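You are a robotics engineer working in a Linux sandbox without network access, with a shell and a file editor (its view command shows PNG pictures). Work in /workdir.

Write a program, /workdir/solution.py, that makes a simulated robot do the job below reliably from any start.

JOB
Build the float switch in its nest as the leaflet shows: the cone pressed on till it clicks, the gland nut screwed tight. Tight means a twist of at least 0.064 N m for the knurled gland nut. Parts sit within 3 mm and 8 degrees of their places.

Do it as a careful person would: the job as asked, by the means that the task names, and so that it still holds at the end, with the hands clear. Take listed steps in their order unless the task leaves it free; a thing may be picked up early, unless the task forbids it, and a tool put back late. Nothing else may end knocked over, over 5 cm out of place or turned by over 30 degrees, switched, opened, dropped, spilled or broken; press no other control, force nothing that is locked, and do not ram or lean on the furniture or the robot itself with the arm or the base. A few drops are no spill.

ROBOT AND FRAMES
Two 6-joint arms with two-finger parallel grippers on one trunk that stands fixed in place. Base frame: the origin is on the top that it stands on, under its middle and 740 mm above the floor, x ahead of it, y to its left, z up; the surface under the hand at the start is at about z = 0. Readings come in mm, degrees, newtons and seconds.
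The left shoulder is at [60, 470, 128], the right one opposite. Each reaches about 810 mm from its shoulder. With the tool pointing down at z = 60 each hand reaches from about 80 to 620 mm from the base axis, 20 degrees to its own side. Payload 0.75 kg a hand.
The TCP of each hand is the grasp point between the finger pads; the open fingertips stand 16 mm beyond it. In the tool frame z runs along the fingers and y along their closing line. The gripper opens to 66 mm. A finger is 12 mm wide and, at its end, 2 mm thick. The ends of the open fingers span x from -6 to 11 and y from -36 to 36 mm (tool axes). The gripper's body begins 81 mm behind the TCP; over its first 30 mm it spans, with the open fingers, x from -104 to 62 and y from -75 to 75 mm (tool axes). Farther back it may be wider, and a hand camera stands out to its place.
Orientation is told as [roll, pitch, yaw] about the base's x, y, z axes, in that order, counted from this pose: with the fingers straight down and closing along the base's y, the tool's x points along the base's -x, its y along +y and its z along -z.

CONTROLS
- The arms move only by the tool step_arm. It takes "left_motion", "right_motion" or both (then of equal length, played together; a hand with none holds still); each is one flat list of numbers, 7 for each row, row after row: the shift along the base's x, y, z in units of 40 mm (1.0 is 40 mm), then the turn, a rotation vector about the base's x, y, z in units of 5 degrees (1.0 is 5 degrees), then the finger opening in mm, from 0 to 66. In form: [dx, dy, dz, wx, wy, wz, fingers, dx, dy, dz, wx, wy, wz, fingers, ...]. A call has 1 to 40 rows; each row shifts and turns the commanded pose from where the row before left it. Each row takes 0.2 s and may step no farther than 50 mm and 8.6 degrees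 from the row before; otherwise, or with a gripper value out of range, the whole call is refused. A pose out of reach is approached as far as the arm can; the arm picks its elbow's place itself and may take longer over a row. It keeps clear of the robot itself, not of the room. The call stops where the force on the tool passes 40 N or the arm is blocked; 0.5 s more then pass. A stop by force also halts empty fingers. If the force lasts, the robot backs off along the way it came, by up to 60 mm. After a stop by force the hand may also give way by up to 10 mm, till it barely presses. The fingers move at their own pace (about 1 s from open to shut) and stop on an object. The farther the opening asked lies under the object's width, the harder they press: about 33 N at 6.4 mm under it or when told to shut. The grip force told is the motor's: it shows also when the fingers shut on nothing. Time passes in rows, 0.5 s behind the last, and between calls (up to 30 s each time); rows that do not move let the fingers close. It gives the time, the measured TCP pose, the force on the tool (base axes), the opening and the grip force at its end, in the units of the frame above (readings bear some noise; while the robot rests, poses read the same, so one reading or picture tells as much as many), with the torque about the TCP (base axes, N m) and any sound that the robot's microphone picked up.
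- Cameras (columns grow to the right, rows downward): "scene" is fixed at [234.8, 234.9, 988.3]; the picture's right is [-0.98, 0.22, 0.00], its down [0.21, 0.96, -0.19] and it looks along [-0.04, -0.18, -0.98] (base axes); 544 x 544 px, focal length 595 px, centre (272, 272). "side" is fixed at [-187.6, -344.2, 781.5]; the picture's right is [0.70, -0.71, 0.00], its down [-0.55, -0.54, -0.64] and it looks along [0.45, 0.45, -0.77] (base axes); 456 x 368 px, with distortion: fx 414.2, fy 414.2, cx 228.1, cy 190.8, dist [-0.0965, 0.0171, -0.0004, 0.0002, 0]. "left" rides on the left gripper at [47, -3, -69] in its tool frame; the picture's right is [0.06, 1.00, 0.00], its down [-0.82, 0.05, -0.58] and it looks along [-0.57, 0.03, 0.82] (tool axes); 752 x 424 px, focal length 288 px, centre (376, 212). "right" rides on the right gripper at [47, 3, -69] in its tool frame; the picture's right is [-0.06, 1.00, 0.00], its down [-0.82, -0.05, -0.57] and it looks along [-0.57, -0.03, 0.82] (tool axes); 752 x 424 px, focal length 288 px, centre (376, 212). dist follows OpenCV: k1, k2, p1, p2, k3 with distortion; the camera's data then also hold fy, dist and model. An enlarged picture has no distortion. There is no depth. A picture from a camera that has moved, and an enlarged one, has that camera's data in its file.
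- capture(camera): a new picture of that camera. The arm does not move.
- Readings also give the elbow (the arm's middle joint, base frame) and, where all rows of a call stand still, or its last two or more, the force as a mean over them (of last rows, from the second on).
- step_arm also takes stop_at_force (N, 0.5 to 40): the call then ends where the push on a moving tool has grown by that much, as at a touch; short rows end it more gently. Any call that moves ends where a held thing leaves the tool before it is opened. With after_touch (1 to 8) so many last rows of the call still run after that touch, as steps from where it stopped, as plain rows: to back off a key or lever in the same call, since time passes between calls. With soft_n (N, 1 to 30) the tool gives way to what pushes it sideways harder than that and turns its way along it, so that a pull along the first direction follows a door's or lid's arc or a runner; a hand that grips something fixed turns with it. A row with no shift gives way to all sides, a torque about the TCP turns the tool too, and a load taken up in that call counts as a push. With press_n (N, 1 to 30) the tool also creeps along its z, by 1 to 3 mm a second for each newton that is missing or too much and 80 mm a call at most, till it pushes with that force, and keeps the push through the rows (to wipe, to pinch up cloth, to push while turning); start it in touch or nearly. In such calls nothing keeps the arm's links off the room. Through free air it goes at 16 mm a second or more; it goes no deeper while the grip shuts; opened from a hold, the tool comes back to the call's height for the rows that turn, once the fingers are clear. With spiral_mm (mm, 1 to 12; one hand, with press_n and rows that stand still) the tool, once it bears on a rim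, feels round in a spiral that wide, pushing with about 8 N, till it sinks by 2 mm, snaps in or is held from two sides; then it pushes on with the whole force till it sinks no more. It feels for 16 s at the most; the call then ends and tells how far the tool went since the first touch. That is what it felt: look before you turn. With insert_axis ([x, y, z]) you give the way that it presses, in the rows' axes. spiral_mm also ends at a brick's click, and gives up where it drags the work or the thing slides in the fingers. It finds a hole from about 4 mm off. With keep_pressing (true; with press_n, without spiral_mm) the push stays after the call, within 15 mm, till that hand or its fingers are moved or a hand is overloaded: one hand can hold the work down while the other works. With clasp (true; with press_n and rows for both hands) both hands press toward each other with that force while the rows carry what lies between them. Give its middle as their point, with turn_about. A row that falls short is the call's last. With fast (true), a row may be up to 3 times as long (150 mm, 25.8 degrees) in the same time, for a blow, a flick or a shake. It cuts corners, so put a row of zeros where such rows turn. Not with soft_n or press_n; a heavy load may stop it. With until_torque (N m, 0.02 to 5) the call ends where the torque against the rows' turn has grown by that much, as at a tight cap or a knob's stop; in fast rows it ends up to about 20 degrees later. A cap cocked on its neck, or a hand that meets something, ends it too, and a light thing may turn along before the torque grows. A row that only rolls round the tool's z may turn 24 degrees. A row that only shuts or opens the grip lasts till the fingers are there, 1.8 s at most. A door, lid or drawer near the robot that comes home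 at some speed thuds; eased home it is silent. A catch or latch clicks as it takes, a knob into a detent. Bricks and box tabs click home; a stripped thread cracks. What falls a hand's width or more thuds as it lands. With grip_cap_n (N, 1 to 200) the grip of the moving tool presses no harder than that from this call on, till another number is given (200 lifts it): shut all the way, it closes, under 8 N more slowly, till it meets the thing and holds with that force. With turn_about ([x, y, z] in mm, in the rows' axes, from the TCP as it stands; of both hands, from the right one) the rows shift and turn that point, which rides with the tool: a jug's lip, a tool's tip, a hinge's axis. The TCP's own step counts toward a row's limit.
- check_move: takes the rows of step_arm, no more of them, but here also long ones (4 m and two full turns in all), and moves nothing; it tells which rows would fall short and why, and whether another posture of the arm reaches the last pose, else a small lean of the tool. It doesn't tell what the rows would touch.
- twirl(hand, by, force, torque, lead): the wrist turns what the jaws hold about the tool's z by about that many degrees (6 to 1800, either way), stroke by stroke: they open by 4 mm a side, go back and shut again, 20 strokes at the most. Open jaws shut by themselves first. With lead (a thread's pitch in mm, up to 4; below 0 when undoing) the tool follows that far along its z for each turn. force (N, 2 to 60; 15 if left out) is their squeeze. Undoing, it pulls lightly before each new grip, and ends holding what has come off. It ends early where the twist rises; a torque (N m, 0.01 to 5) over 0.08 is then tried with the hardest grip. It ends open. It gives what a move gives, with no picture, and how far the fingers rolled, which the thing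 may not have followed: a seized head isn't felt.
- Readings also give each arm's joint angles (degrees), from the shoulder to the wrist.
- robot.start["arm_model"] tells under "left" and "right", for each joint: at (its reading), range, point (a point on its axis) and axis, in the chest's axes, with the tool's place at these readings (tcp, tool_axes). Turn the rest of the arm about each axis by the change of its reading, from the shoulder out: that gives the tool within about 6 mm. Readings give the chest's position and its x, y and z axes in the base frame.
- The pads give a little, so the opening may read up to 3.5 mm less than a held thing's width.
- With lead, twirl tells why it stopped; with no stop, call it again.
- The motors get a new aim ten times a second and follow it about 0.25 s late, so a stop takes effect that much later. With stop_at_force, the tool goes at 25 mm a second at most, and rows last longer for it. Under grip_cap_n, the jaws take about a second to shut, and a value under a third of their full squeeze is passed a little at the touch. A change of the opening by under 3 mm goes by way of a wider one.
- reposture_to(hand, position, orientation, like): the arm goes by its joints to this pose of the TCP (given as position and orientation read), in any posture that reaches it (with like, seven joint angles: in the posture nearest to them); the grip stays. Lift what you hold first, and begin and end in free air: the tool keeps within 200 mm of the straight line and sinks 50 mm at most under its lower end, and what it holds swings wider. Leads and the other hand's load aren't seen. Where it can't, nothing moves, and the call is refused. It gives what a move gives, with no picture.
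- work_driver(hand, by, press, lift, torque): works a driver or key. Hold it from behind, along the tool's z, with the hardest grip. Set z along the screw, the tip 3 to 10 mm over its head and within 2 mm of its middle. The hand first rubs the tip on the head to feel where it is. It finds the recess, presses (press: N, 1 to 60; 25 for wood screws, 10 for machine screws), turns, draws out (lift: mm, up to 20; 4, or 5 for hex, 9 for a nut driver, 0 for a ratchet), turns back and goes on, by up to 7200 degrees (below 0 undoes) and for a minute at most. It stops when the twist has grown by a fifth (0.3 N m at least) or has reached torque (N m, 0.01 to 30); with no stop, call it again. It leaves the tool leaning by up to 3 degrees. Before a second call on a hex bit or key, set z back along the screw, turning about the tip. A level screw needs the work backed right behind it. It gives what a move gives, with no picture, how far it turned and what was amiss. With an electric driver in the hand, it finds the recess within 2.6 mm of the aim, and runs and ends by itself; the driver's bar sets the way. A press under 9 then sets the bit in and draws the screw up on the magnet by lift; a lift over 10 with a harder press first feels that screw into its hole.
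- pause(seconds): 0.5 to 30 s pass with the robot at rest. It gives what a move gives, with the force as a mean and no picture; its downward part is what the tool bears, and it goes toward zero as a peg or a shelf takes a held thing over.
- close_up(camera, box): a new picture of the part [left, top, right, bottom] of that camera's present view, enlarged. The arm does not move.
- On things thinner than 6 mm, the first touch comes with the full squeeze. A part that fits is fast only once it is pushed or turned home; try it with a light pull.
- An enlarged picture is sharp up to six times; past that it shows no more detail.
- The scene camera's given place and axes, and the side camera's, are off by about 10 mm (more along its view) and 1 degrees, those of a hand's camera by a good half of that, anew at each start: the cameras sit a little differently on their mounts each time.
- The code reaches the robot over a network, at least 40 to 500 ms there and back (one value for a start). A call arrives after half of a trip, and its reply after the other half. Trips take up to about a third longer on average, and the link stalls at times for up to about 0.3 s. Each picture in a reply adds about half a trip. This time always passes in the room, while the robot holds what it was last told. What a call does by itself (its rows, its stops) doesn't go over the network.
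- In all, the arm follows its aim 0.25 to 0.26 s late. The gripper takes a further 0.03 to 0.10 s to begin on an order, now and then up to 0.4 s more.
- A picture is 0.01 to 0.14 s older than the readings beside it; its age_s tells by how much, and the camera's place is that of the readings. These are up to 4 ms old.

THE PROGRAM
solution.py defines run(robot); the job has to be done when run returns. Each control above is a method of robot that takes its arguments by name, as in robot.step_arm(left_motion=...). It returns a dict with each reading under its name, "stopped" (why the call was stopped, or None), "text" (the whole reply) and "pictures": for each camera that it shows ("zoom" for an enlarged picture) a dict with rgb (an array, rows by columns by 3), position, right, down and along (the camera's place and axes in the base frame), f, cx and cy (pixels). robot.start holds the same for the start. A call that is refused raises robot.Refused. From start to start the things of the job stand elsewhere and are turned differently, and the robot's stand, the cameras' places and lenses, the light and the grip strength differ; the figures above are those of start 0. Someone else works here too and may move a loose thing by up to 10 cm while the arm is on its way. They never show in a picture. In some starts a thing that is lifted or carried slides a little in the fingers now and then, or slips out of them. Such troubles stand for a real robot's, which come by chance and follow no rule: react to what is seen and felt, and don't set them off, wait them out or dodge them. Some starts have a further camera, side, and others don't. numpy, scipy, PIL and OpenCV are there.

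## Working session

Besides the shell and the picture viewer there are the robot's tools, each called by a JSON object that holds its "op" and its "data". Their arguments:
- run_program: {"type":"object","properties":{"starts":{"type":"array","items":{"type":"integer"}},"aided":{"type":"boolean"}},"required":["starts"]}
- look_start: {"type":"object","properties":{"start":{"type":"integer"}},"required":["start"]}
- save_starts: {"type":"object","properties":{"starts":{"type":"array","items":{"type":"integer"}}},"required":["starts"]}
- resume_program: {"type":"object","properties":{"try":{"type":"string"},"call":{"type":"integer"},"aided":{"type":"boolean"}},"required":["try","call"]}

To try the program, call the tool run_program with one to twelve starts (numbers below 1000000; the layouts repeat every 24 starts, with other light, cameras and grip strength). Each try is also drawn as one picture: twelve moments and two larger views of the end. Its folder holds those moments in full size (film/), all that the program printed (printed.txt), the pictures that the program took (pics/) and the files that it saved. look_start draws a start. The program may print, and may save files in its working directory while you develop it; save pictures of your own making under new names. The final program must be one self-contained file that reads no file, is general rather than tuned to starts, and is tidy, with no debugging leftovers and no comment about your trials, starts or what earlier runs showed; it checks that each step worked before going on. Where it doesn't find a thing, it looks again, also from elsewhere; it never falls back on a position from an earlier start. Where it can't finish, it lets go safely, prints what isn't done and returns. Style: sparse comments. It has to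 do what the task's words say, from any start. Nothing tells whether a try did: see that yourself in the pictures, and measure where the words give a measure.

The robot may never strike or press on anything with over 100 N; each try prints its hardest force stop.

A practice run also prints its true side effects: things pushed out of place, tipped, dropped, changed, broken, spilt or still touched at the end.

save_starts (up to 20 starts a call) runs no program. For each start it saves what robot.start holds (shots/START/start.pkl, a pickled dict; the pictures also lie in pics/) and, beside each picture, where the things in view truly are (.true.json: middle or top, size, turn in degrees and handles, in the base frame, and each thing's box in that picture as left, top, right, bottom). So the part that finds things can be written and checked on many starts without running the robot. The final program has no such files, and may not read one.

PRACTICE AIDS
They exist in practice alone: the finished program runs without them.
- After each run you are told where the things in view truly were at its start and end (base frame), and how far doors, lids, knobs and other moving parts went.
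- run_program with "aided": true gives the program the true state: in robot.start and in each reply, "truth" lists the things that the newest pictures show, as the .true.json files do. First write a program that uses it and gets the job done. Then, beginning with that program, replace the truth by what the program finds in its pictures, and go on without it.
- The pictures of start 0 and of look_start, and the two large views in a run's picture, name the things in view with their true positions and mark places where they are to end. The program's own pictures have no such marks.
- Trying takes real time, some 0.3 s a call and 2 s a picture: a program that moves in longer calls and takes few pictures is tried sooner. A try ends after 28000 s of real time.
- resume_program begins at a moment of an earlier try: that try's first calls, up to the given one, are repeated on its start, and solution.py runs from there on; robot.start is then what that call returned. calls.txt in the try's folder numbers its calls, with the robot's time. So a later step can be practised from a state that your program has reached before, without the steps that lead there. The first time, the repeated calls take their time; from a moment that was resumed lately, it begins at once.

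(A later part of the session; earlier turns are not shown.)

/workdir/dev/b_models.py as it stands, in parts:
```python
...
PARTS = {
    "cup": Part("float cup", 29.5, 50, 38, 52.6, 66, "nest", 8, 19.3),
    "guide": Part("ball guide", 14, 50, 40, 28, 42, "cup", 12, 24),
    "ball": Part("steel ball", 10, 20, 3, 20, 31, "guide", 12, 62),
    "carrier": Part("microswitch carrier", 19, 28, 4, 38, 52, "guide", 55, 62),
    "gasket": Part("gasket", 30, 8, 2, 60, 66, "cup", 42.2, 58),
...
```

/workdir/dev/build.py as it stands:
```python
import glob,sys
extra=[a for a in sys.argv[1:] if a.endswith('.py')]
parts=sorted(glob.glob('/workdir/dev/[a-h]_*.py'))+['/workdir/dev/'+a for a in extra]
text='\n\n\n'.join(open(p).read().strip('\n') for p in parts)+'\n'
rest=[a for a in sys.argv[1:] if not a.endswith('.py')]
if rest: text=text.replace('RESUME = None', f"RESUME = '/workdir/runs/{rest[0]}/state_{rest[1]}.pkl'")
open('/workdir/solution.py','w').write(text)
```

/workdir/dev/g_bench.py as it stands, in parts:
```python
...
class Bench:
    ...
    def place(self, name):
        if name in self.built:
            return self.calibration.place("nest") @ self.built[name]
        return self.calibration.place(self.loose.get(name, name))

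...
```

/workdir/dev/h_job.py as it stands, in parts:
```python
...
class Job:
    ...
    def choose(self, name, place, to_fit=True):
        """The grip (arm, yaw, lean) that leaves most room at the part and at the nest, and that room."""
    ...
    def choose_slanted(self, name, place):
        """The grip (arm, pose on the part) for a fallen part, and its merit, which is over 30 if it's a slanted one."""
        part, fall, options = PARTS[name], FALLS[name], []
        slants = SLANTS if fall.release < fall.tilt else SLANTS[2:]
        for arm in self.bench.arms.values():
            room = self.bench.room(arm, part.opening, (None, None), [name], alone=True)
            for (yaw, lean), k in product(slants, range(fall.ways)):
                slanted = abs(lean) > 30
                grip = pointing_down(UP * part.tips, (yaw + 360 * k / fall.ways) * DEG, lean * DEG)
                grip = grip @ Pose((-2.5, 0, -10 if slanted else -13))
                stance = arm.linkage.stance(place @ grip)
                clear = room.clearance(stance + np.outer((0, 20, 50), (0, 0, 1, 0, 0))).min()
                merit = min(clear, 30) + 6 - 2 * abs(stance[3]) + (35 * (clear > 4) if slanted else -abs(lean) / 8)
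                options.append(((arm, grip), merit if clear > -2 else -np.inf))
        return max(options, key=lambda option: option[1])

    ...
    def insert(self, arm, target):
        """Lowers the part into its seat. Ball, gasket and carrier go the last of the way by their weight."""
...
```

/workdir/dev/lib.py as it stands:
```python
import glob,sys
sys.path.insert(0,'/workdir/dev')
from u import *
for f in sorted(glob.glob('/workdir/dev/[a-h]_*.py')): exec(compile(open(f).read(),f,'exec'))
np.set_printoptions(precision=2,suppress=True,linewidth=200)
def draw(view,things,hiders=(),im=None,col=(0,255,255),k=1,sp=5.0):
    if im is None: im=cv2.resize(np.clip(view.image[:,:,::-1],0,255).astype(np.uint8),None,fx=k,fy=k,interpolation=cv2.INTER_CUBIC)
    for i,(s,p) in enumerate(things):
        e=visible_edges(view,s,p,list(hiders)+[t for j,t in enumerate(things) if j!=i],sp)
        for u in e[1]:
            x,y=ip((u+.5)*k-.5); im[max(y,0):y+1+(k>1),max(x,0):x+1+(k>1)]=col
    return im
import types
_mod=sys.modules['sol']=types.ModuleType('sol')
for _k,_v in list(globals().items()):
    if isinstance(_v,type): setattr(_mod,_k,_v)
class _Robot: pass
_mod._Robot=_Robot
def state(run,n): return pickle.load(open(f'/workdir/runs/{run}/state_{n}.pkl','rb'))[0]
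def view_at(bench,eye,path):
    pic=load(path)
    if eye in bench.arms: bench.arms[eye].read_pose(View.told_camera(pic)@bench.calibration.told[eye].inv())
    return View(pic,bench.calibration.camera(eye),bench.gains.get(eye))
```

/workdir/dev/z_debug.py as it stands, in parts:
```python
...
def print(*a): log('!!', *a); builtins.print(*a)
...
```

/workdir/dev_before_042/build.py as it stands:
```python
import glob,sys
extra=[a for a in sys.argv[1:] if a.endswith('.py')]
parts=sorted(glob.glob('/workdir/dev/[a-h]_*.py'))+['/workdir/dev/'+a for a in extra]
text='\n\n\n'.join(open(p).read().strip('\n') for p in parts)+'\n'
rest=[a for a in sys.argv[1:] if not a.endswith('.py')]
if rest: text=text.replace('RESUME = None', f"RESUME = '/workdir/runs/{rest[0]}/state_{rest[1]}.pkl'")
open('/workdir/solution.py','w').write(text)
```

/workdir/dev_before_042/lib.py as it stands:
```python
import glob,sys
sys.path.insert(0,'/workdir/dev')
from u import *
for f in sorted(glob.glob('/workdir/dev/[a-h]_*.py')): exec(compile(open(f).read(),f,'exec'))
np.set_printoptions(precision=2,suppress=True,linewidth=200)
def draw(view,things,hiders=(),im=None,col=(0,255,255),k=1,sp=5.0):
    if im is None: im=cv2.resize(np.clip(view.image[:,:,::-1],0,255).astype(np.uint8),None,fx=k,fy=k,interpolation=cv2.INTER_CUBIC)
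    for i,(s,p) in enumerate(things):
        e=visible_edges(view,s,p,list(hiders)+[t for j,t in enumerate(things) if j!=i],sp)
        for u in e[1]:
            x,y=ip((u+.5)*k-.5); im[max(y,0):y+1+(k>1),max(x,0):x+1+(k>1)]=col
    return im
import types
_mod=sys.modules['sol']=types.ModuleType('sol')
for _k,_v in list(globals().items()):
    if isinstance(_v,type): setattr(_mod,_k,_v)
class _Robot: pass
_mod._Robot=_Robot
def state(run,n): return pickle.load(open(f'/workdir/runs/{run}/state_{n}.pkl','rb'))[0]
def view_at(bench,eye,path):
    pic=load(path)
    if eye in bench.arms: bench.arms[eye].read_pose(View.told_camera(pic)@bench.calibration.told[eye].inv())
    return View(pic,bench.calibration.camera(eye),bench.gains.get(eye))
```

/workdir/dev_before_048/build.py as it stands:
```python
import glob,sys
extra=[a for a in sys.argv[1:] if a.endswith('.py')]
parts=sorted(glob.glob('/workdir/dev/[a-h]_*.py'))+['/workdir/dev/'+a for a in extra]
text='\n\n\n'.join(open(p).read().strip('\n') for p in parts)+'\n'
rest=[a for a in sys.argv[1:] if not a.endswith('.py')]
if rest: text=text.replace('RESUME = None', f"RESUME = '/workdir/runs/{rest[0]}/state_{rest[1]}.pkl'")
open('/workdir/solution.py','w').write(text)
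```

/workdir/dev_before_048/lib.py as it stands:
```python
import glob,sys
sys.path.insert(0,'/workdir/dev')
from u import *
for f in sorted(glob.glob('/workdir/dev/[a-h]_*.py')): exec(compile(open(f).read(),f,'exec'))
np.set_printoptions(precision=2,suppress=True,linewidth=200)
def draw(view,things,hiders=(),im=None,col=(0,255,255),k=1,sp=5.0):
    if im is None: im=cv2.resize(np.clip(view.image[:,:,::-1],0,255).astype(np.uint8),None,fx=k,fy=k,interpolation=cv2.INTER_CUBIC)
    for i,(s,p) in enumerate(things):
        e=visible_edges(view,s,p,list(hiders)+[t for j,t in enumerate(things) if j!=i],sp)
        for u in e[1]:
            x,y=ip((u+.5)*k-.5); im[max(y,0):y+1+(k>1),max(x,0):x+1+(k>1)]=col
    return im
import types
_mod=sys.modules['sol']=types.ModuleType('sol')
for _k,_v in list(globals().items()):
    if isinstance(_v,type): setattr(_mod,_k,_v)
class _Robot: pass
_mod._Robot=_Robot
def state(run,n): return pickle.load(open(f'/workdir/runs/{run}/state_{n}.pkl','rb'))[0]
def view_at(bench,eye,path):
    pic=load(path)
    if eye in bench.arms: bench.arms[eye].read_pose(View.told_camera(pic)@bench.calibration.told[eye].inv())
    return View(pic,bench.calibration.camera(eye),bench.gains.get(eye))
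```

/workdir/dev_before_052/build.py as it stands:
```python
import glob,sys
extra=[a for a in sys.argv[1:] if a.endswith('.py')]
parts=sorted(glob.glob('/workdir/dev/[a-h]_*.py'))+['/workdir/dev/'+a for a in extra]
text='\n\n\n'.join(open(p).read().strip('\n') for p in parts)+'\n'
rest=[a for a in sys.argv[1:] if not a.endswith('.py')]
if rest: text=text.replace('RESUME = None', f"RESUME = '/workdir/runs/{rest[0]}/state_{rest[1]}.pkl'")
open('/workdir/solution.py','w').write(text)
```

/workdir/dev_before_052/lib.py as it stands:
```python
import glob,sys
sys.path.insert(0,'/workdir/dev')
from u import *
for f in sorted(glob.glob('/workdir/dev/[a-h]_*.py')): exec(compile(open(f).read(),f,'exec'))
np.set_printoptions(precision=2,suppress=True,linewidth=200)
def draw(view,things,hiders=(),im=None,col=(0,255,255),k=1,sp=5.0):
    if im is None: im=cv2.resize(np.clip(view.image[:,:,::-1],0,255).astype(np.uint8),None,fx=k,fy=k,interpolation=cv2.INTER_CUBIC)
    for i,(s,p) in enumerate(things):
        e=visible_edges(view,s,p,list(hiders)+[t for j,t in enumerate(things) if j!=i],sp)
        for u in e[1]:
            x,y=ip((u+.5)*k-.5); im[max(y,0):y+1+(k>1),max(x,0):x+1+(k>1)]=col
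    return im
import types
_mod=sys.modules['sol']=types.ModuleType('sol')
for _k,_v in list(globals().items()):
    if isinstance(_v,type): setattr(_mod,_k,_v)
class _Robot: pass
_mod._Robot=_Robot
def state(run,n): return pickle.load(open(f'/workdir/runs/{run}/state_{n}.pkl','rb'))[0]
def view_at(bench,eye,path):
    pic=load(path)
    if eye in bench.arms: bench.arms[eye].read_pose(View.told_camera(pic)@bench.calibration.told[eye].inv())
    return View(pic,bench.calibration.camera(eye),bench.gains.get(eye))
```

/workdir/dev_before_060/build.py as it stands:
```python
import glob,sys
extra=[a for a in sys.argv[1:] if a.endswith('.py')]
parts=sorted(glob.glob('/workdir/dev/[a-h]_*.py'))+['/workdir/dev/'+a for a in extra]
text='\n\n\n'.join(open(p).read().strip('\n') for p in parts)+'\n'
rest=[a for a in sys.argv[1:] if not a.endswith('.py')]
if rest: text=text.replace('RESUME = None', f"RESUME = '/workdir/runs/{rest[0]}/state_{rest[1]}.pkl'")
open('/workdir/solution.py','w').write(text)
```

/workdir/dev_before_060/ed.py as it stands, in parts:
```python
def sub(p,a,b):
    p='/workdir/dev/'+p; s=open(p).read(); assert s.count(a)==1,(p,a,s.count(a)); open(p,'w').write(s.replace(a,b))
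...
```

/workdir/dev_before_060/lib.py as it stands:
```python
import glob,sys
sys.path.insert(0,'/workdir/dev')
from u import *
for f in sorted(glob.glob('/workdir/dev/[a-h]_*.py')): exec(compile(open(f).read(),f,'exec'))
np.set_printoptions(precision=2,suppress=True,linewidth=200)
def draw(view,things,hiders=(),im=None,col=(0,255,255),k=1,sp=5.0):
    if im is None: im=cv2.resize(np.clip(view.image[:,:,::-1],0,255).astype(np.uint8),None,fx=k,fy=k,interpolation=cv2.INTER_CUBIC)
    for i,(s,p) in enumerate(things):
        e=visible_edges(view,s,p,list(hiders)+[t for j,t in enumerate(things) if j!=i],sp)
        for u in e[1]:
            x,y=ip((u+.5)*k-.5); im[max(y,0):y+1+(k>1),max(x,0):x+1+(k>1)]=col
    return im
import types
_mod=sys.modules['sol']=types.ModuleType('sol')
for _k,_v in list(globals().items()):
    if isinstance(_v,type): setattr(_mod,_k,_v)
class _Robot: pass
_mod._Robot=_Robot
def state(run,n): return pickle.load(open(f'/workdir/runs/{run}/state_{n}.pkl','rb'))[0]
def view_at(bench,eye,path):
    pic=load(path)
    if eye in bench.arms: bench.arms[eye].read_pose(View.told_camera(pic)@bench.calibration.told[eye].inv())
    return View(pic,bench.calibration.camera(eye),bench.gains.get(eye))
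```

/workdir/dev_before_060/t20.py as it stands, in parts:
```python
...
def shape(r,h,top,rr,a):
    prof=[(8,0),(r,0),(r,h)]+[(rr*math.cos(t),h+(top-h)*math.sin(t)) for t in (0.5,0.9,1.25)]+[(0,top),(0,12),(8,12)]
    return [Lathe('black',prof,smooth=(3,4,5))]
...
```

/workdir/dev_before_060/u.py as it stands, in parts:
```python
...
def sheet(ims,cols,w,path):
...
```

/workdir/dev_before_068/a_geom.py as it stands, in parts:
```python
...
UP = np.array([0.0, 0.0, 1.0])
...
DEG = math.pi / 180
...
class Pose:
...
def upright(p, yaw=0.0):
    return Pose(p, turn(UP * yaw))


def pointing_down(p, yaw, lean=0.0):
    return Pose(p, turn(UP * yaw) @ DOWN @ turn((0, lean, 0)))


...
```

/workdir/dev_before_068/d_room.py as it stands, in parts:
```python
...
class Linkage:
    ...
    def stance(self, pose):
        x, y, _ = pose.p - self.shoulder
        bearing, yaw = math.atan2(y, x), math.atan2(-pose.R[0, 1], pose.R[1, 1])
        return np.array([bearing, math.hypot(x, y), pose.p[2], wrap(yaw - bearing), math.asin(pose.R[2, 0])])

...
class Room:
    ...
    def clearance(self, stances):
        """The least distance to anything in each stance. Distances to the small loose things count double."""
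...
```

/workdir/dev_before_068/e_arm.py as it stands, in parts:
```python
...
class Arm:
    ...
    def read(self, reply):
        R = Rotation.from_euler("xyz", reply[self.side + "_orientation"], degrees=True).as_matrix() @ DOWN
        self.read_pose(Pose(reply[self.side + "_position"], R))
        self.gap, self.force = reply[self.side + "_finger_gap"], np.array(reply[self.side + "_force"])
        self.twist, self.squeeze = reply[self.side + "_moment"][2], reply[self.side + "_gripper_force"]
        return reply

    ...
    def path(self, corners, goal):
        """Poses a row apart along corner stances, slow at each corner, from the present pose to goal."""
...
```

```bash
cd /workdir; grep -A12 "DROP nut" runs/067_start452/log.txt | grep "^=="; n=$(grep -A12 "DROP nut" runs/067_start452/log.txt | grep "^==" | sed 's/.*#\([0-9]*\).*/\1/' | head -1); echo $n; python3 dev/build.py z_debug.py 067_start452 $n
```

```text
== (nut) #313 t651
313
```

{"op": "resume_program", "data": {"try": "067_start452", "call": 313}}

```text
start 452: the program ran to its end; ended at 1241 s after 314 calls; force stops 0; side effects: none; picture: runs/070_start452/film.png
truly, at the start (base frame, mm): float cup middle [400.0, 392.0, 25.0], turned -139.0 degrees; ball guide middle [208.0, 226.0, 25.0], turned -116.0 degrees; steel ball middle [384.0, 135.0, 10.0], turned 48.0 degrees; microswitch carrier middle [380.0, 200.0, 13.0], turned 28.0 degrees; float gasket middle [58.0, 108.0, 4.0], turned -97.0 degrees; float cone middle [-107.0, -45.0, 30.0], turned 77.0 degrees; knurled gland nut middle [126.0, 34.0, 11.0], turned -170.0 degrees; ball rest middle [332.0, 332.0, 6.0], turned -135.0 degrees; leaflet middle [293.0, -134.0, 133.0], turned -143.0 degrees
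truly, at the end (base frame, mm): float cup middle [197.0, 127.0, 33.0], turned 161.0 degrees; ball guide middle [197.0, 127.0, 36.0], turned -130.0 degrees; microswitch carrier middle [197.0, 128.0, 66.0], turned -124.0 degrees; float gasket middle [198.0, 127.0, 46.0], turned -76.0 degrees; float cone middle [197.0, 127.0, 80.0], turned 96.0 degrees; knurled gland nut middle [129.0, 101.0, 11.0], turned 85.0 degrees; ball rest middle [332.0, 332.0, 6.0], turned -135.0 degrees; leaflet middle [293.0, -134.0, 133.0], turned -143.0 degrees
Mishap: no hand gets at the upturned nut. Trying again.
Mishap: the nut isn't where it was. Trying again.
Mishap: the nut isn't where it was. Trying again.
Mishap: no hand gets at the gland nut. Trying again.
Mishap: no hand gets at the upturned nut. Trying again.
Mishap: the nut isn't where it was. Trying again.
Mishap: the nut isn't where it was. Trying again.
Giving up: the nut isn't where it was. Not done: fitting the gland nut, tightening the gland nut.
```

```bash
cd /workdir/dev; cat > t29.py <<'E'
from lib import *
job=state('067_start452',313); b=job.bench
print(b.place('nest').p, [ (k,b.place(k).p.round()) for k in b.loose])
name='upturned nut'; place=upright((129,101,0),0); part=PARTS[name]
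for arm in b.arms.values():
    room=b.room(arm,part.opening,(None,None),[name],alone=True); res=[]
    for lean in (0,12,24,-12,-24,34,-34,-50,38):
        best=max((room.clearance(arm.linkage.stance(place@pointing_down(UP*part.tips,y*DEG,lean*DEG)@Pose((-2.5,0,-13)))+np.outer((0,20,50),(0,0,1,0,0))).min(),y) for y in range(0,360,30))
        res.append((lean,round(best[0],1),best[1]))
    print(arm.side,res)
print(job.choose('nut',place,False))
E
python3 t29.py; grep -n "survey\|stand_up" ../runs/070_start452/log.txt | cut -c1-150 | head
```

```text
[193.6  126.57   0.  ] [('nest', array([194., 127.,   0.])), ('rest', array([328., 330.,   0.]))]
left [(0, np.float64(-3.0), 150), (12, np.float64(-3.0), 270), (24, np.float64(-3.2), 270), (-12, np.float64(-3.0), 330), (-24, np.float64(-3.2), 330), (34, np.float64(-3.3), 270), (-34, np.float64(-3.3), 330), (-50, np.float64(-3.7), 330), (38, np.float64(-3.4), 270)]
right [(0, np.float64(-3.0), 150), (12, np.float64(-3.0), 240), (24, np.float64(-3.2), 180), (-12, np.float64(-3.0), 60), (-24, np.float64(-3.2), 90), (34, np.float64(-3.3), 180), (-34, np.float64(-3.3), 90), (-50, np.float64(-3.8), 60), (38, np.float64(-9.4), 300)]
((<lib.Arm object at 0x7fc0350e0ec0>, np.float64(1.0471975511965976), np.float64(0.0)), np.float64(-7.0))
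20:survey((nut)) -> None {'nest': [194.0, 127.0, 0.0], 'rest': [328.0, 330.0, 0.0], 'upturned nut': [125.0, 100.0, 0.0], 'cup': [194.0, 127.0, 8.0], '
21:stand_up(upturned nut) FAILED no hand gets at the upturned nut #323 t673
45:survey((nut)) -> None {'nest': [194.0, 127.0, 0.0], 'rest': [328.0, 330.0, 0.0], 'nut': [-57.0, 28.0, 0.0], 'cup': [194.0, 127.0, 8.0], 'guide': [1
74:survey((nut)) -> None {'nest': [194.0, 127.0, 0.0], 'rest': [328.0, 330.0, 0.0], 'nut': [-57.0, -20.0, 0.0], 'cup': [194.0, 127.0, 8.0], 'guide': [
196:survey((nut)) -> None {'nest': [194.0, 127.0, 0.0], 'rest': [328.0, 330.0, 0.0], 'nut': [124.0, 109.0, 0.0], 'cup': [194.0, 127.0, 8.0], 'guide': 
318:survey((nut)) -> None {'nest': [194.0, 127.0, 0.0], 'rest': [328.0, 330.0, 0.0], 'upturned nut': [125.0, 100.0, 0.0], 'cup': [194.0, 127.0, 8.0], 
319:survey((nut)) -> None {'nest': [194.0, 127.0, 0.0], 'rest': [328.0, 330.0, 0.0], 'upturned nut': [125.0, 100.0, 0.0], 'cup': [194.0, 127.0, 8.0], 
320:stand_up(upturned nut) FAILED no hand gets at the upturned nut #523 t1023
342:survey((nut)) -> None {'nest': [194.0, 127.0, 0.0], 'rest': [328.0, 330.0, 0.0], 'nut': [-57.0, -20.0, 0.0], 'cup': [194.0, 127.0, 8.0], 'guide': 
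373:survey((nut)) -> None {'nest': [194.0, 127.0, 0.0], 'rest': [328.0, 330.0, 0.0], 'nut': [-57.0, 28.0, 0.0], 'cup': [194.0, 127.0, 8.0], 'guide': [
```

```bash
cd /workdir; python3 - <<'E'
exec(open('/workdir/dev/ed.py').read())
sub('h_job.py','merit if clear > -2 else -np.inf','merit if clear > -4 else -np.inf')
E
python3 dev/build.py z_debug.py 067_start454 196
```

```text
(no output)
```

{"op": "resume_program", "data": {"try": "067_start454", "call": 196}}

```text
start 454: the program ran to its end; ended at 660 s after 208 calls; force stops 0; side effects: none; picture: runs/071_start454/film.png
truly, at the start (base frame, mm): float cup middle [6.0, -110.0, 25.0], turned -127.0 degrees; ball guide middle [-67.0, -146.0, 25.0], turned -96.0 degrees; steel ball middle [14.0, -201.0, 10.0], turned 5.0 degrees; microswitch carrier middle [-174.0, -160.0, 13.0], turned 14.0 degrees; float gasket middle [318.0, -38.0, 4.0], turned 56.0 degrees; float cone middle [419.0, 65.0, 30.0], turned 79.0 degrees; knurled gland nut middle [172.0, 222.0, 11.0], turned -7.0 degrees
truly, at the end (base frame, mm): float cup middle [85.0, -57.0, 33.0], turned -160.0 degrees; ball guide middle [84.0, -57.0, 36.0], turned 30.0 degrees; steel ball middle [84.0, -56.0, 21.0], turned -141.0 degrees; microswitch carrier middle [84.0, -57.0, 66.0], turned 46.0 degrees; float gasket middle [85.0, -57.0, 46.0], turned 58.0 degrees; float cone middle [85.0, -57.0, 80.0], turned -31.0 degrees; knurled gland nut middle [85.0, -57.0, 111.0], turned -43.0 degrees
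```

```bash
cd /workdir; python3 dev/build.py; cp solution.py plain_072.py; md5sum solution.py; wc -l solution.py; awk 'length>120' solution.py; python3 -m pyflakes solution.py 2>/dev/null; python3 -c "import ast;ast.parse(open('solution.py').read())"; sed -n 1,30p solution.py; grep -n "#" solution.py | grep -v "# -----\|# -- " | cut -c1-170; grep -n "open(\|pickle\|truth\|imwrite\|import " solution.py
```

```text
e8dad109a55b1474955fc451c893335f  solution.py
1975 solution.py
"""Builds the float switch: cup, ball guide, ball, switch carrier, gasket, cone, gland nut."""
import math
from collections import namedtuple
from functools import partial
from itertools import product

import cv2
import numpy as np
from scipy import ndimage
from scipy.spatial import ConvexHull
from scipy.spatial.transform import Rotation

UP = np.array([0.0, 0.0, 1.0])
DOWN = np.diag([-1.0, 1.0, -1.0])
DEG = math.pi / 180


class Failed(Exception):
    pass


# ---------------------------------------------------------------- geometry

def turn(v):
    return cv2.Rodrigues(np.asarray(v, float))[0]


def unturn(R):
    return Rotation.from_matrix(R).as_rotvec()

234:    "ball": [Sphere("steel", 7.4, 13.5)],  # the part of it that doesn't mirror the mat
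246:# tips: the fingertips' height when they grip it; seat, mouth: its foot's height when home, and where it begins to enter
259:# How things look from afar, in the order of the search: colour, level, inner and outer radius
265:# How a part may lie: its tilt, the tilt to let it go at, the level on its axis to grip, in how many headings it's alike
267:PROPPED = "propped gasket"  # it leans on something, at any tilt near this one
268:FALLEN_NUT = "fallen nut"  # too glossy to be searched for: it is known only where the hand has laid it
814:            # A stop leaves the command where the tool is, or on the rows' line as far along as the tool got.
1333:SLANTS = ((0, -50), (180, 38), *product((0, 180), (0, 24, -24)))  # yaw and lean of the grips on a fallen part
1334:RIM = 58  # the height of the cup's rim, inside which the fingers can't open
1336:FREE_TURN, FULL_TURN = 2135 * DEG, 2165 * DEG  # the fingers' turn till the nut bears, and till it is hard down
1337:CREEP = 17 * DEG  # the float may turn along in its nest by this much meanwhile
1338:SNUG, TIGHT = 0.075, 0.11  # N m
1589:        if arm.gap < arm.opening - 1:  # they press on something from inside, and would take it along
1770:        arm.set_fingers(55.5)  # from here on they pass beside the neck
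1812:        off, tilt = {"cone": (4.5, 8), "nut": (4.5, 15)}.get(name, (2.8, 6))  # these two hardly show them from above
1896:        # The whole float is turned on in its nest till the carrier in it lies square.
2:import math
3:from collections import namedtuple
4:from functools import partial
5:from itertools import product
7:import cv2
8:import numpy as np
9:from scipy import ndimage
10:from scipy.spatial import ConvexHull
11:from scipy.spatial.transform import Rotation
```

{"op": "run_program", "data": {"starts": [458,459,460,461,462,463,464,465,466,467,468,469]}}

```text
start 458: the program ran to its end; ended at 515 s after 323 calls; force stops 0; side effects: none; picture: runs/072_start458/film.png
truly, at the start (base frame, mm): float cup middle [253.0, 269.0, 25.0], turned 128.0 degrees; ball guide middle [229.0, 423.0, 25.0], turned -123.0 degrees; steel ball middle [212.0, 292.0, 10.0], turned -10.0 degrees; microswitch carrier middle [273.0, 378.0, 13.0], turned -13.0 degrees; float gasket middle [130.0, 229.0, 4.0], turned 150.0 degrees; float cone middle [6.0, 195.0, 30.0], turned -67.0 degrees; knurled gland nut middle [103.0, 4.0, 11.0], turned -49.0 degrees; ball rest middle [332.0, 332.0, 6.0], turned -135.0 degrees; leaflet middle [362.0, -52.0, 133.0], turned -149.0 degrees
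truly, at the end (base frame, mm): float cup middle [198.0, 127.0, 33.0], turned 85.0 degrees; ball guide middle [197.0, 127.0, 36.0], turned 164.0 degrees; steel ball middle [197.0, 127.0, 21.0], turned -47.0 degrees; microswitch carrier middle [197.0, 126.0, 66.0], turned -139.0 degrees; float gasket middle [198.0, 127.0, 46.0], turned 137.0 degrees; float cone middle [198.0, 127.0, 80.0], turned -62.0 degrees; knurled gland nut middle [198.0, 127.0, 111.0], turned -54.0 degrees; ball rest middle [332.0, 332.0, 6.0], turned -135.0 degrees

start 459: the program ran to its end; ended at 730 s after 374 calls; force stops 0; side effects: none; picture: runs/072_start459/film.png
truly, at the start (base frame, mm): float cup middle [302.0, -41.0, 25.0], turned -41.0 degrees; ball guide middle [52.0, 68.0, 25.0], turned -141.0 degrees; steel ball middle [192.0, -138.0, 10.0], turned 13.0 degrees; microswitch carrier middle [77.0, -122.0, 13.0], turned 26.0 degrees; float gasket middle [218.0, 134.0, 4.0], turned 45.0 degrees; float cone middle [411.0, 210.0, 30.0], turned -15.0 degrees; knurled gland nut middle [134.0, -75.0, 11.0], turned 2.0 degrees; ball rest middle [21.0, -191.0, 6.0], turned 45.0 degrees; leaflet middle [-87.0, 202.0, 133.0], turned 48.0 degrees
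truly, at the end (base frame, mm): float cup middle [156.0, 14.0, 33.0], turned -40.0 degrees; ball guide middle [156.0, 14.0, 36.0], turned -150.0 degrees; steel ball middle [156.0, 13.0, 21.0], turned 5.0 degrees; microswitch carrier middle [156.0, 14.0, 66.0], turned 43.0 degrees; float gasket middle [156.0, 14.0, 46.0], turned 10.0 degrees; float cone middle [156.0, 14.0, 80.0], turned -74.0 degrees; knurled gland nut middle [156.0, 14.0, 111.0], turned -17.0 degrees; leaflet middle [-87.0, 202.0, 133.0], turned 48.0 degrees
Mishap: the carrier isn't where it was. Trying again.

start 460: the program ran to its end; ended at 650 s after 392 calls; force stops 0; side effects: none; picture: runs/072_start460/film.png
truly, at the start (base frame, mm): float cup middle [147.0, -329.0, 25.0], turned -4.0 degrees; ball guide middle [-40.0, 188.0, 25.0], turned 178.0 degrees; steel ball middle [89.0, 22.0, 18.0], turned 57.0 degrees; microswitch carrier middle [60.0, -242.0, 13.0], turned 101.0 degrees; float gasket middle [256.0, 31.0, 4.0], turned -117.0 degrees; float cone middle [226.0, -90.0, 30.0], turned 5.0 degrees; knurled gland nut middle [137.0, 278.0, 11.0], turned -170.0 degrees; ball rest middle [150.0, -220.0, 6.0], turned 90.0 degrees
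truly, at the end (base frame, mm): float cup middle [100.0, 20.0, 33.0], turned 3.0 degrees; ball guide middle [100.0, 21.0, 36.0], turned 155.0 degrees; steel ball middle [99.0, 21.0, 21.0], turned 24.0 degrees; microswitch carrier middle [99.0, 20.0, 66.0], turned 94.0 degrees; float gasket middle [100.0, 21.0, 46.0], turned -115.0 degrees; float cone middle [100.0, 20.0, 80.0], turned 10.0 degrees; knurled gland nut middle [100.0, 20.0, 111.0], turned 150.0 degrees; ball rest middle [150.0, -220.0, 6.0], turned 90.0 degrees

start 461: the program ran to its end; ended at 646 s after 404 calls; force stops 0; side effects: none; picture: runs/072_start461/film.png
truly, at the start (base frame, mm): float cup middle [201.0, -73.0, 25.0], turned -37.0 degrees; ball guide middle [-119.0, -83.0, 25.0], turned 15.0 degrees; steel ball middle [47.0, -72.0, 10.0], turned 108.0 degrees; microswitch carrier middle [-28.0, -125.0, 13.0], turned -73.0 degrees; float gasket middle [359.0, 223.0, 4.0], turned 76.0 degrees; float cone middle [333.0, 82.0, 30.0], turned 162.0 degrees; knurled gland nut middle [227.0, 241.0, 11.0], turned 103.0 degrees; ball rest middle [21.0, -191.0, 6.0], turned 45.0 degrees; leaflet middle [-68.0, 210.0, 133.0], turned 41.0 degrees
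truly, at the end (base frame, mm): float cup middle [156.0, 14.0, 33.0], turned -37.0 degrees; ball guide middle [156.0, 14.0, 36.0], turned -15.0 degrees; steel ball middle [157.0, 14.0, 21.0], turned 87.0 degrees; microswitch carrier middle [157.0, 14.0, 66.0], turned 54.0 degrees; float gasket middle [156.0, 14.0, 46.0], turned 117.0 degrees; float cone middle [156.0, 14.0, 80.0], turned 172.0 degrees; knurled gland nut middle [156.0, 14.0, 111.0], turned 112.0 degrees

start 462: the program ran to its end; ended at 704 s after 394 calls; force stops 0; side effects: none; picture: runs/072_start462/film.png
truly, at the start (base frame, mm): float cup middle [258.0, -129.0, 25.0], turned 62.0 degrees; ball guide middle [196.0, -186.0, 25.0], turned 8.0 degrees; steel ball middle [195.0, -28.0, 10.0], turned 12.0 degrees; microswitch carrier middle [6.0, -149.0, 13.0], turned 30.0 degrees; float gasket middle [84.0, 62.0, 4.0], turned 150.0 degrees; float cone middle [387.0, -60.0, 30.0], turned -106.0 degrees; knurled gland nut middle [151.0, 211.0, 11.0], turned 57.0 degrees
truly, at the end (base frame, mm): float cup middle [85.0, -56.0, 33.0], turned -1.0 degrees; ball guide middle [85.0, -56.0, 36.0], turned -87.0 degrees; steel ball middle [85.0, -56.0, 21.0], turned -90.0 degrees; microswitch carrier middle [84.0, -56.0, 66.0], turned -131.0 degrees; float gasket middle [84.0, -56.0, 46.0], turned 67.0 degrees; float cone middle [85.0, -56.0, 80.0], turned -130.0 degrees; knurled gland nut middle [85.0, -56.0, 111.0], turned 33.0 degrees

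start 463: the program ran to its end; ended at 604 s after 414 calls; force stops 0; side effects: none; picture: runs/072_start463/film.png
truly, at the start (base frame, mm): float cup middle [308.0, -248.0, 25.0], turned -166.0 degrees; ball guide middle [137.0, 45.0, 25.0], turned -167.0 degrees; steel ball middle [215.0, -286.0, 10.0], turned -104.0 degrees; microswitch carrier middle [-16.0, -316.0, 13.0], turned 111.0 degrees; float gasket middle [251.0, -1.0, 4.0], turned -81.0 degrees; float cone middle [76.0, -166.0, 30.0], turned -118.0 degrees; knurled gland nut middle [71.0, 42.0, 11.0], turned 81.0 degrees; ball rest middle [150.0, -320.0, 6.0], turned 90.0 degrees
truly, at the end (base frame, mm): float cup middle [100.0, -80.0, 33.0], turned -93.0 degrees; ball guide middle [100.0, -79.0, 36.0], turned 15.0 degrees; steel ball middle [101.0, -80.0, 21.0], turned 39.0 degrees; microswitch carrier middle [101.0, -80.0, 66.0], turned 89.0 degrees; float gasket middle [100.0, -80.0, 46.0], turned -22.0 degrees; float cone middle [100.0, -80.0, 80.0], turned 42.0 degrees; knurled gland nut middle [100.0, -80.0, 111.0], turned -127.0 degrees; ball rest middle [150.0, -320.0, 6.0], turned 90.0 degrees

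start 464: the program ran to its end; ended at 551 s after 346 calls; force stops 0; side effects: none; picture: runs/072_start464/film.png
truly, at the start (base frame, mm): float cup middle [156.0, -287.0, 25.0], turned -9.0 degrees; ball guide middle [243.0, -235.0, 25.0], turned -70.0 degrees; steel ball middle [281.0, -134.0, 10.0], turned 22.0 degrees; microswitch carrier middle [198.0, -101.0, 13.0], turned -120.0 degrees; float gasket middle [58.0, -117.0, 4.0], turned 49.0 degrees; float cone middle [-112.0, 163.0, 30.0], turned 129.0 degrees; knurled gland nut middle [76.0, 149.0, 11.0], turned -173.0 degrees; ball rest middle [332.0, -191.0, 6.0], turned 135.0 degrees
truly, at the end (base frame, mm): float cup middle [128.0, -56.0, 33.0], turned -2.0 degrees; ball guide middle [127.0, -56.0, 36.0], turned -54.0 degrees; steel ball middle [128.0, -56.0, 21.0], turned -28.0 degrees; microswitch carrier middle [127.0, -56.0, 66.0], turned -43.0 degrees; float gasket middle [127.0, -56.0, 46.0], turned 16.0 degrees; float cone middle [128.0, -56.0, 80.0], turned 144.0 degrees; knurled gland nut middle [128.0, -56.0, 111.0], turned 163.0 degrees; ball rest middle [332.0, -191.0, 6.0], turned 135.0 degrees

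start 465: the program ran to its end; ended at 563 s after 347 calls; force stops 0; side effects: none; picture: runs/072_start465/film.png
truly, at the start (base frame, mm): float cup middle [425.0, 256.0, 25.0], turned -106.0 degrees; ball guide middle [321.0, 489.0, 25.0], turned 107.0 degrees; steel ball middle [327.0, 255.0, 10.0], turned -113.0 degrees; microswitch carrier middle [395.0, 376.0, 13.0], turned 23.0 degrees; float gasket middle [107.0, 163.0, 4.0], turned -144.0 degrees; float cone middle [265.0, 72.0, 30.0], turned 59.0 degrees; knurled gland nut middle [26.0, 132.0, 11.0], turned 52.0 degrees; ball rest middle [332.0, 403.0, 6.0], turned -135.0 degrees
truly, at the end (base frame, mm): float cup middle [198.0, 198.0, 33.0], turned -162.0 degrees; ball guide middle [198.0, 198.0, 36.0], turned 13.0 degrees; steel ball middle [197.0, 198.0, 21.0], turned -157.0 degrees; microswitch carrier middle [198.0, 198.0, 66.0], turned 39.0 degrees; float gasket middle [197.0, 198.0, 46.0], turned -149.0 degrees; float cone middle [198.0, 198.0, 80.0], turned 34.0 degrees; knurled gland nut middle [198.0, 198.0, 111.0], turned 57.0 degrees; ball rest middle [332.0, 403.0, 6.0], turned -135.0 degrees

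start 466: the program ran to its end; ended at 720 s after 371 calls; force stops 0; side effects: none; picture: runs/072_start466/film.png
truly, at the start (base frame, mm): float cup middle [12.0, -160.0, 25.0], turned -142.0 degrees; ball guide middle [194.0, -401.0, 25.0], turned -54.0 degrees; steel ball middle [84.0, -207.0, 10.0], turned 125.0 degrees; microswitch carrier middle [34.0, -289.0, 13.0], turned -126.0 degrees; float gasket middle [57.0, 117.0, 4.0], turned 155.0 degrees; float cone middle [153.0, 113.0, 30.0], turned -13.0 degrees; knurled gland nut middle [112.0, 11.0, 11.0], turned -38.0 degrees; ball rest middle [150.0, -320.0, 6.0], turned 90.0 degrees
truly, at the end (base frame, mm): float cup middle [100.0, -80.0, 33.0], turned 74.0 degrees; ball guide middle [100.0, -81.0, 36.0], turned -60.0 degrees; steel ball middle [101.0, -80.0, 21.0], turned 51.0 degrees; microswitch carrier middle [101.0, -80.0, 66.0], turned 92.0 degrees; float gasket middle [101.0, -80.0, 46.0], turned 149.0 degrees; float cone middle [100.0, -80.0, 80.0], turned -15.0 degrees; knurled gland nut middle [100.0, -80.0, 111.0], turned -53.0 degrees; ball rest middle [150.0, -320.0, 6.0], turned 90.0 degrees
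Mishap: the guide isn't where it was. Trying again.

start 467: the program ran to its end; ended at 617 s after 388 calls; force stops 0; side effects: none; picture: runs/072_start467/film.png
truly, at the start (base frame, mm): float cup middle [348.0, 21.0, 25.0], turned 24.0 degrees; ball guide middle [169.0, -9.0, 25.0], turned -45.0 degrees; steel ball middle [88.0, -29.0, 10.0], turned -59.0 degrees; microswitch carrier middle [2.0, -116.0, 13.0], turned 162.0 degrees; float gasket middle [496.0, 106.0, 4.0], turned 88.0 degrees; float cone middle [355.0, 176.0, 30.0], turned 42.0 degrees; knurled gland nut middle [509.0, 265.0, 11.0], turned 173.0 degrees; leaflet middle [191.0, 276.0, 133.0], turned 39.0 degrees; ball rest middle [92.0, -120.0, 6.0], turned 45.0 degrees
truly, at the end (base frame, mm): float cup middle [226.0, 84.0, 33.0], turned 57.0 degrees; ball guide middle [226.0, 84.0, 36.0], turned -55.0 degrees; steel ball middle [225.0, 84.0, 21.0], turned -44.0 degrees; microswitch carrier middle [225.0, 84.0, 66.0], turned 46.0 degrees; float gasket middle [226.0, 84.0, 46.0], turned 0.0 degrees; float cone middle [226.0, 84.0, 80.0], turned 1.0 degrees; knurled gland nut middle [226.0, 84.0, 111.0], turned 113.0 degrees; leaflet middle [191.0, 276.0, 133.0], turned 39.0 degrees
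Mishap: the nut isn't where it was. Trying again.

start 468: the program ran to its end; ended at 584 s after 392 calls; force stops 0; side effects: none; picture: runs/072_start468/film.png
truly, at the start (base frame, mm): float cup middle [53.0, -165.0, 25.0], turned -144.0 degrees; ball guide middle [63.0, 57.0, 25.0], turned -113.0 degrees; steel ball middle [160.0, -239.0, 10.0], turned 26.0 degrees; microswitch carrier middle [-21.0, -325.0, 13.0], turned -40.0 degrees; float gasket middle [173.0, 99.0, 4.0], turned 70.0 degrees; float cone middle [-10.0, 151.0, 30.0], turned 155.0 degrees; knurled gland nut middle [208.0, -110.0, 11.0], turned -25.0 degrees; ball rest middle [150.0, -320.0, 6.0], turned 90.0 degrees
truly, at the end (base frame, mm): float cup middle [100.0, -81.0, 33.0], turned -29.0 degrees; ball guide middle [100.0, -80.0, 36.0], turned 42.0 degrees; steel ball middle [101.0, -81.0, 21.0], turned 119.0 degrees; microswitch carrier middle [101.0, -80.0, 66.0], turned 92.0 degrees; float gasket middle [101.0, -80.0, 46.0], turned -103.0 degrees; float cone middle [100.0, -81.0, 80.0], turned -26.0 degrees; knurled gland nut middle [100.0, -81.0, 111.0], turned 155.0 degrees; ball rest middle [150.0, -320.0, 6.0], turned 90.0 degrees

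start 469: the program ran to its end; ended at 349 s after 159 calls; force stops 0; side effects: none; picture: runs/072_start469/film.png
truly, at the start (base frame, mm): float cup middle [228.0, 56.0, 25.0], turned -34.0 degrees; ball guide middle [94.0, 92.0, 25.0], turned 62.0 degrees; steel ball middle [70.0, -183.0, 10.0], turned 79.0 degrees; microswitch carrier middle [85.0, -120.0, 13.0], turned 50.0 degrees; float gasket middle [326.0, 75.0, 4.0], turned -122.0 degrees; float cone middle [266.0, 302.0, 30.0], turned -87.0 degrees; knurled gland nut middle [123.0, 143.0, 11.0], turned 178.0 degrees; ball rest middle [150.0, -220.0, 6.0], turned 90.0 degrees
truly, at the end (base frame, mm): float cup middle [173.0, 44.0, 29.0], turned -82.0 degrees; ball guide middle [94.0, 92.0, 25.0], turned 62.0 degrees; steel ball middle [70.0, -183.0, 10.0], turned 79.0 degrees; microswitch carrier middle [85.0, -120.0, 13.0], turned 50.0 degrees; float gasket middle [326.0, 75.0, 4.0], turned -122.0 degrees; float cone middle [266.0, 302.0, 30.0], turned -87.0 degrees; knurled gland nut middle [123.0, 143.0, 11.0], turned 178.0 degrees; ball rest middle [150.0, -220.0, 6.0], turned 90.0 degrees
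Mishap: the left arm was stopped on its way. Trying again.
The float cup has slipped out of the fingers.
Mishap: the fingers don't close on the float cup. Trying again.
Mishap: the fingers don't close on the float cup. Trying again.
Mishap: the fingers don't close on the float cup. Trying again.
Mishap: the fingers don't close on the float cup. Trying again.
Mishap: the fingers don't close on the float cup. Trying again.
Mishap: the fingers don't close on the float cup. Trying again.
Giving up: the fingers don't close on the float cup. Not done: fitting the float cup, fitting the ball guide, fitting the steel ball, fitting the microswitch carrier, fitting the gasket, fitting the cone, fitting the gland nut, tightening the gland nut.
```

```bash
cd /workdir; md5sum solution.py; cat runs/072_start469/calls.txt | cut -c1-140 | sed -n 40,100p; ls runs/072_start469/pics/*.png | xargs -n1 basename | tr '\n' ' '
```

```text
e8dad109a55b1474955fc451c893335f  solution.py
40 90.9 s close_up
41 101.2 s step_arm
42 102.6 s step_arm
43 107.9 s step_arm
44 108.2 s close_up
45 110.0 s step_arm
46 111.3 s step_arm
47 111.6 s close_up
48 113.2 s step_arm
49 114.8 s step_arm
50 116.8 s step_arm
51 118.7 s step_arm
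52 122.5 s step_arm
53 124.5 s step_arm
54 127.3 s step_arm
55 129.4 s step_arm
56 129.7 s close_up
57 137.1 s step_arm
58 137.5 s close_up
59 150.3 s step_arm
60 154.0 s step_arm
61 154.3 s close_up
62 166.5 s step_arm
63 168.0 s step_arm
64 168.3 s capture
65 169.2 s close_up
66 176.6 s step_arm
67 176.9 s close_up
68 178.9 s step_arm
69 180.2 s step_arm
70 180.5 s close_up
71 182.5 s step_arm
72 183.8 s step_arm
73 185.2 s step_arm
74 187.5 s step_arm
75 190.4 s step_arm
76 195.4 s step_arm
77 195.8 s close_up
78 197.7 s step_arm
79 199.0 s step_arm
80 199.3 s close_up
81 200.9 s step_arm
82 202.2 s step_arm
83 203.4 s step_arm
84 205.1 s step_arm
85 206.3 s step_arm
86 207.6 s step_arm
87 208.8 s step_arm
88 210.1 s step_arm
89 211.4 s step_arm
90 213.3 s step_arm
91 215.6 s step_arm
92 218.5 s step_arm
93 226.0 s step_arm
94 226.4 s close_up
95 228.2 s step_arm
96 229.4 s step_arm
97 229.8 s close_up
98 231.4 s step_arm
99 232.6 s step_arm
100 233.9 s step_arm
000_left.png 000_right.png 000_scene.png 000_side.png 001_zoom.png 005_scene.png 006_zoom.png 007_zoom.png 008_zoom.png 009_zoom.png 010_zoom.png 011_zoom.png 013_zoom.png 014_zoom.png 015_zoom.png 016_zoom.png 017_zoom.png 018_zoom.png 020_zoom.png 021_zoom.png 022_zoom.png 023_zoom.png 026_left.png 027_zoom.png 030_left.png 031_zoom.png 034_left.png 035_zoom.png 040_right.png 041_zoom.png 044_right.png 045_zoom.png 049_right.png 050_zoom.png 056_zoom.png 059_zoom.png 071_zoom.png 074_zoom.png 078_zoom.png 082_scene.png 083_zoom.png 085_zoom.png 089_zoom.png 097_zoom.png 100_zoom.png 117_zoom.png 120_zoom.png 131_zoom.png 135_zoom.png 150_zoom.png 153_zoom.png 162_zoom.png 166_zoom.png 177_zoom.png 180_zoom.png 
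```

View /workdir/runs/072_start469/film.png

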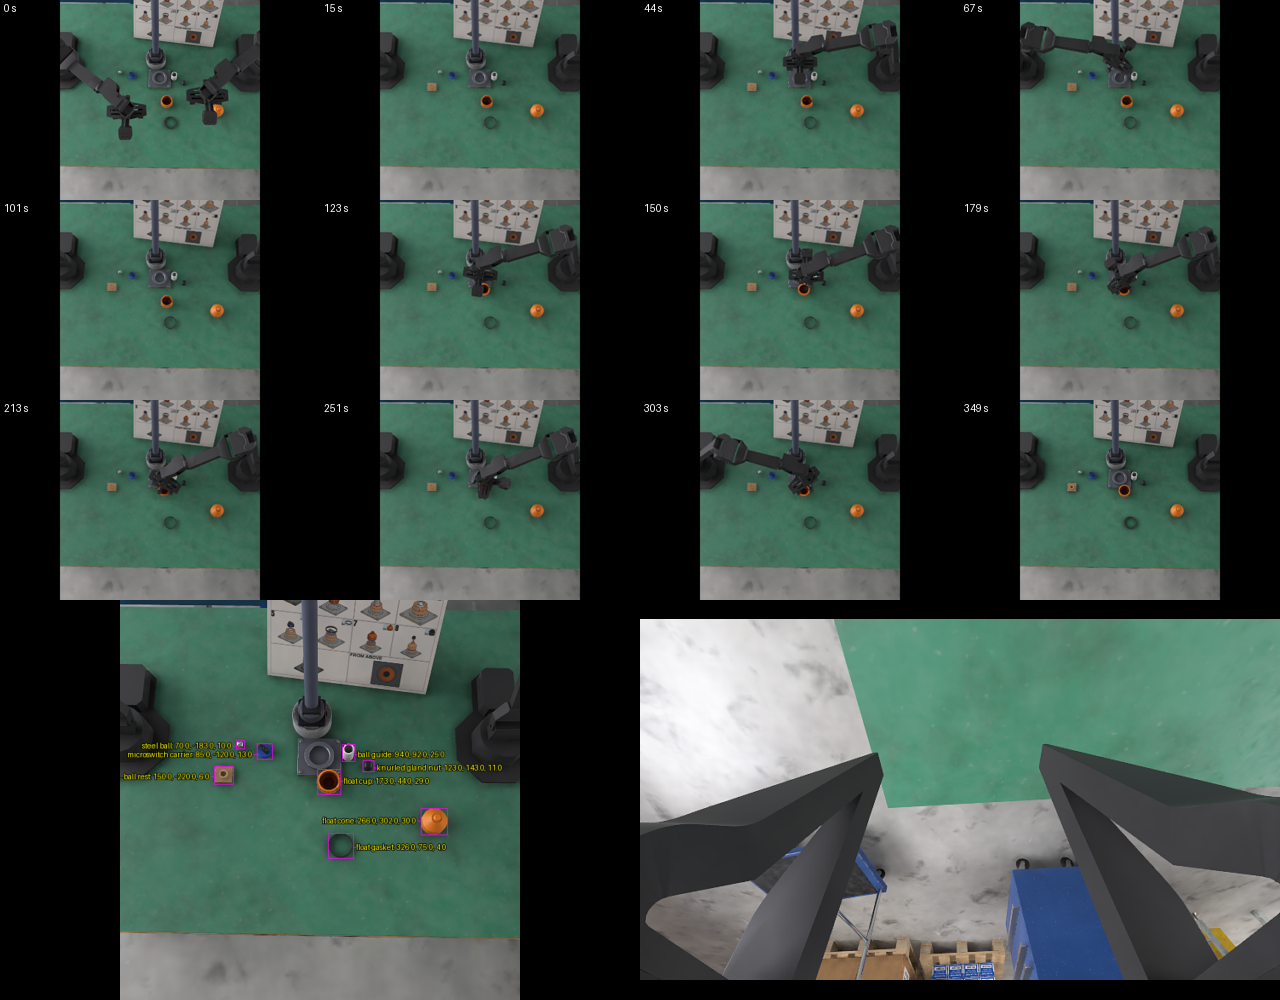

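```bash
cd /workdir; python3 - <<'E'
import sys; sys.path.insert(0,'dev')
from u import *
ims=[cv2.imread(f'runs/072_start469/pics/{n:03d}_zoom.png') for n in (83,85,89,100,120,153)]
h,w=ims[0].shape[:2]; ims[0]=ims[0][int(h*.22):int(h*.78)]
sheet(ims,3,520,'pics/a.png')
E
python3 dev/build.py z_debug.py; head -3 runs/072_start469/calls.txt
```

```text
1 0.2 s close_up
2 6.0 s step_arm
3 9.7 s step_arm
```

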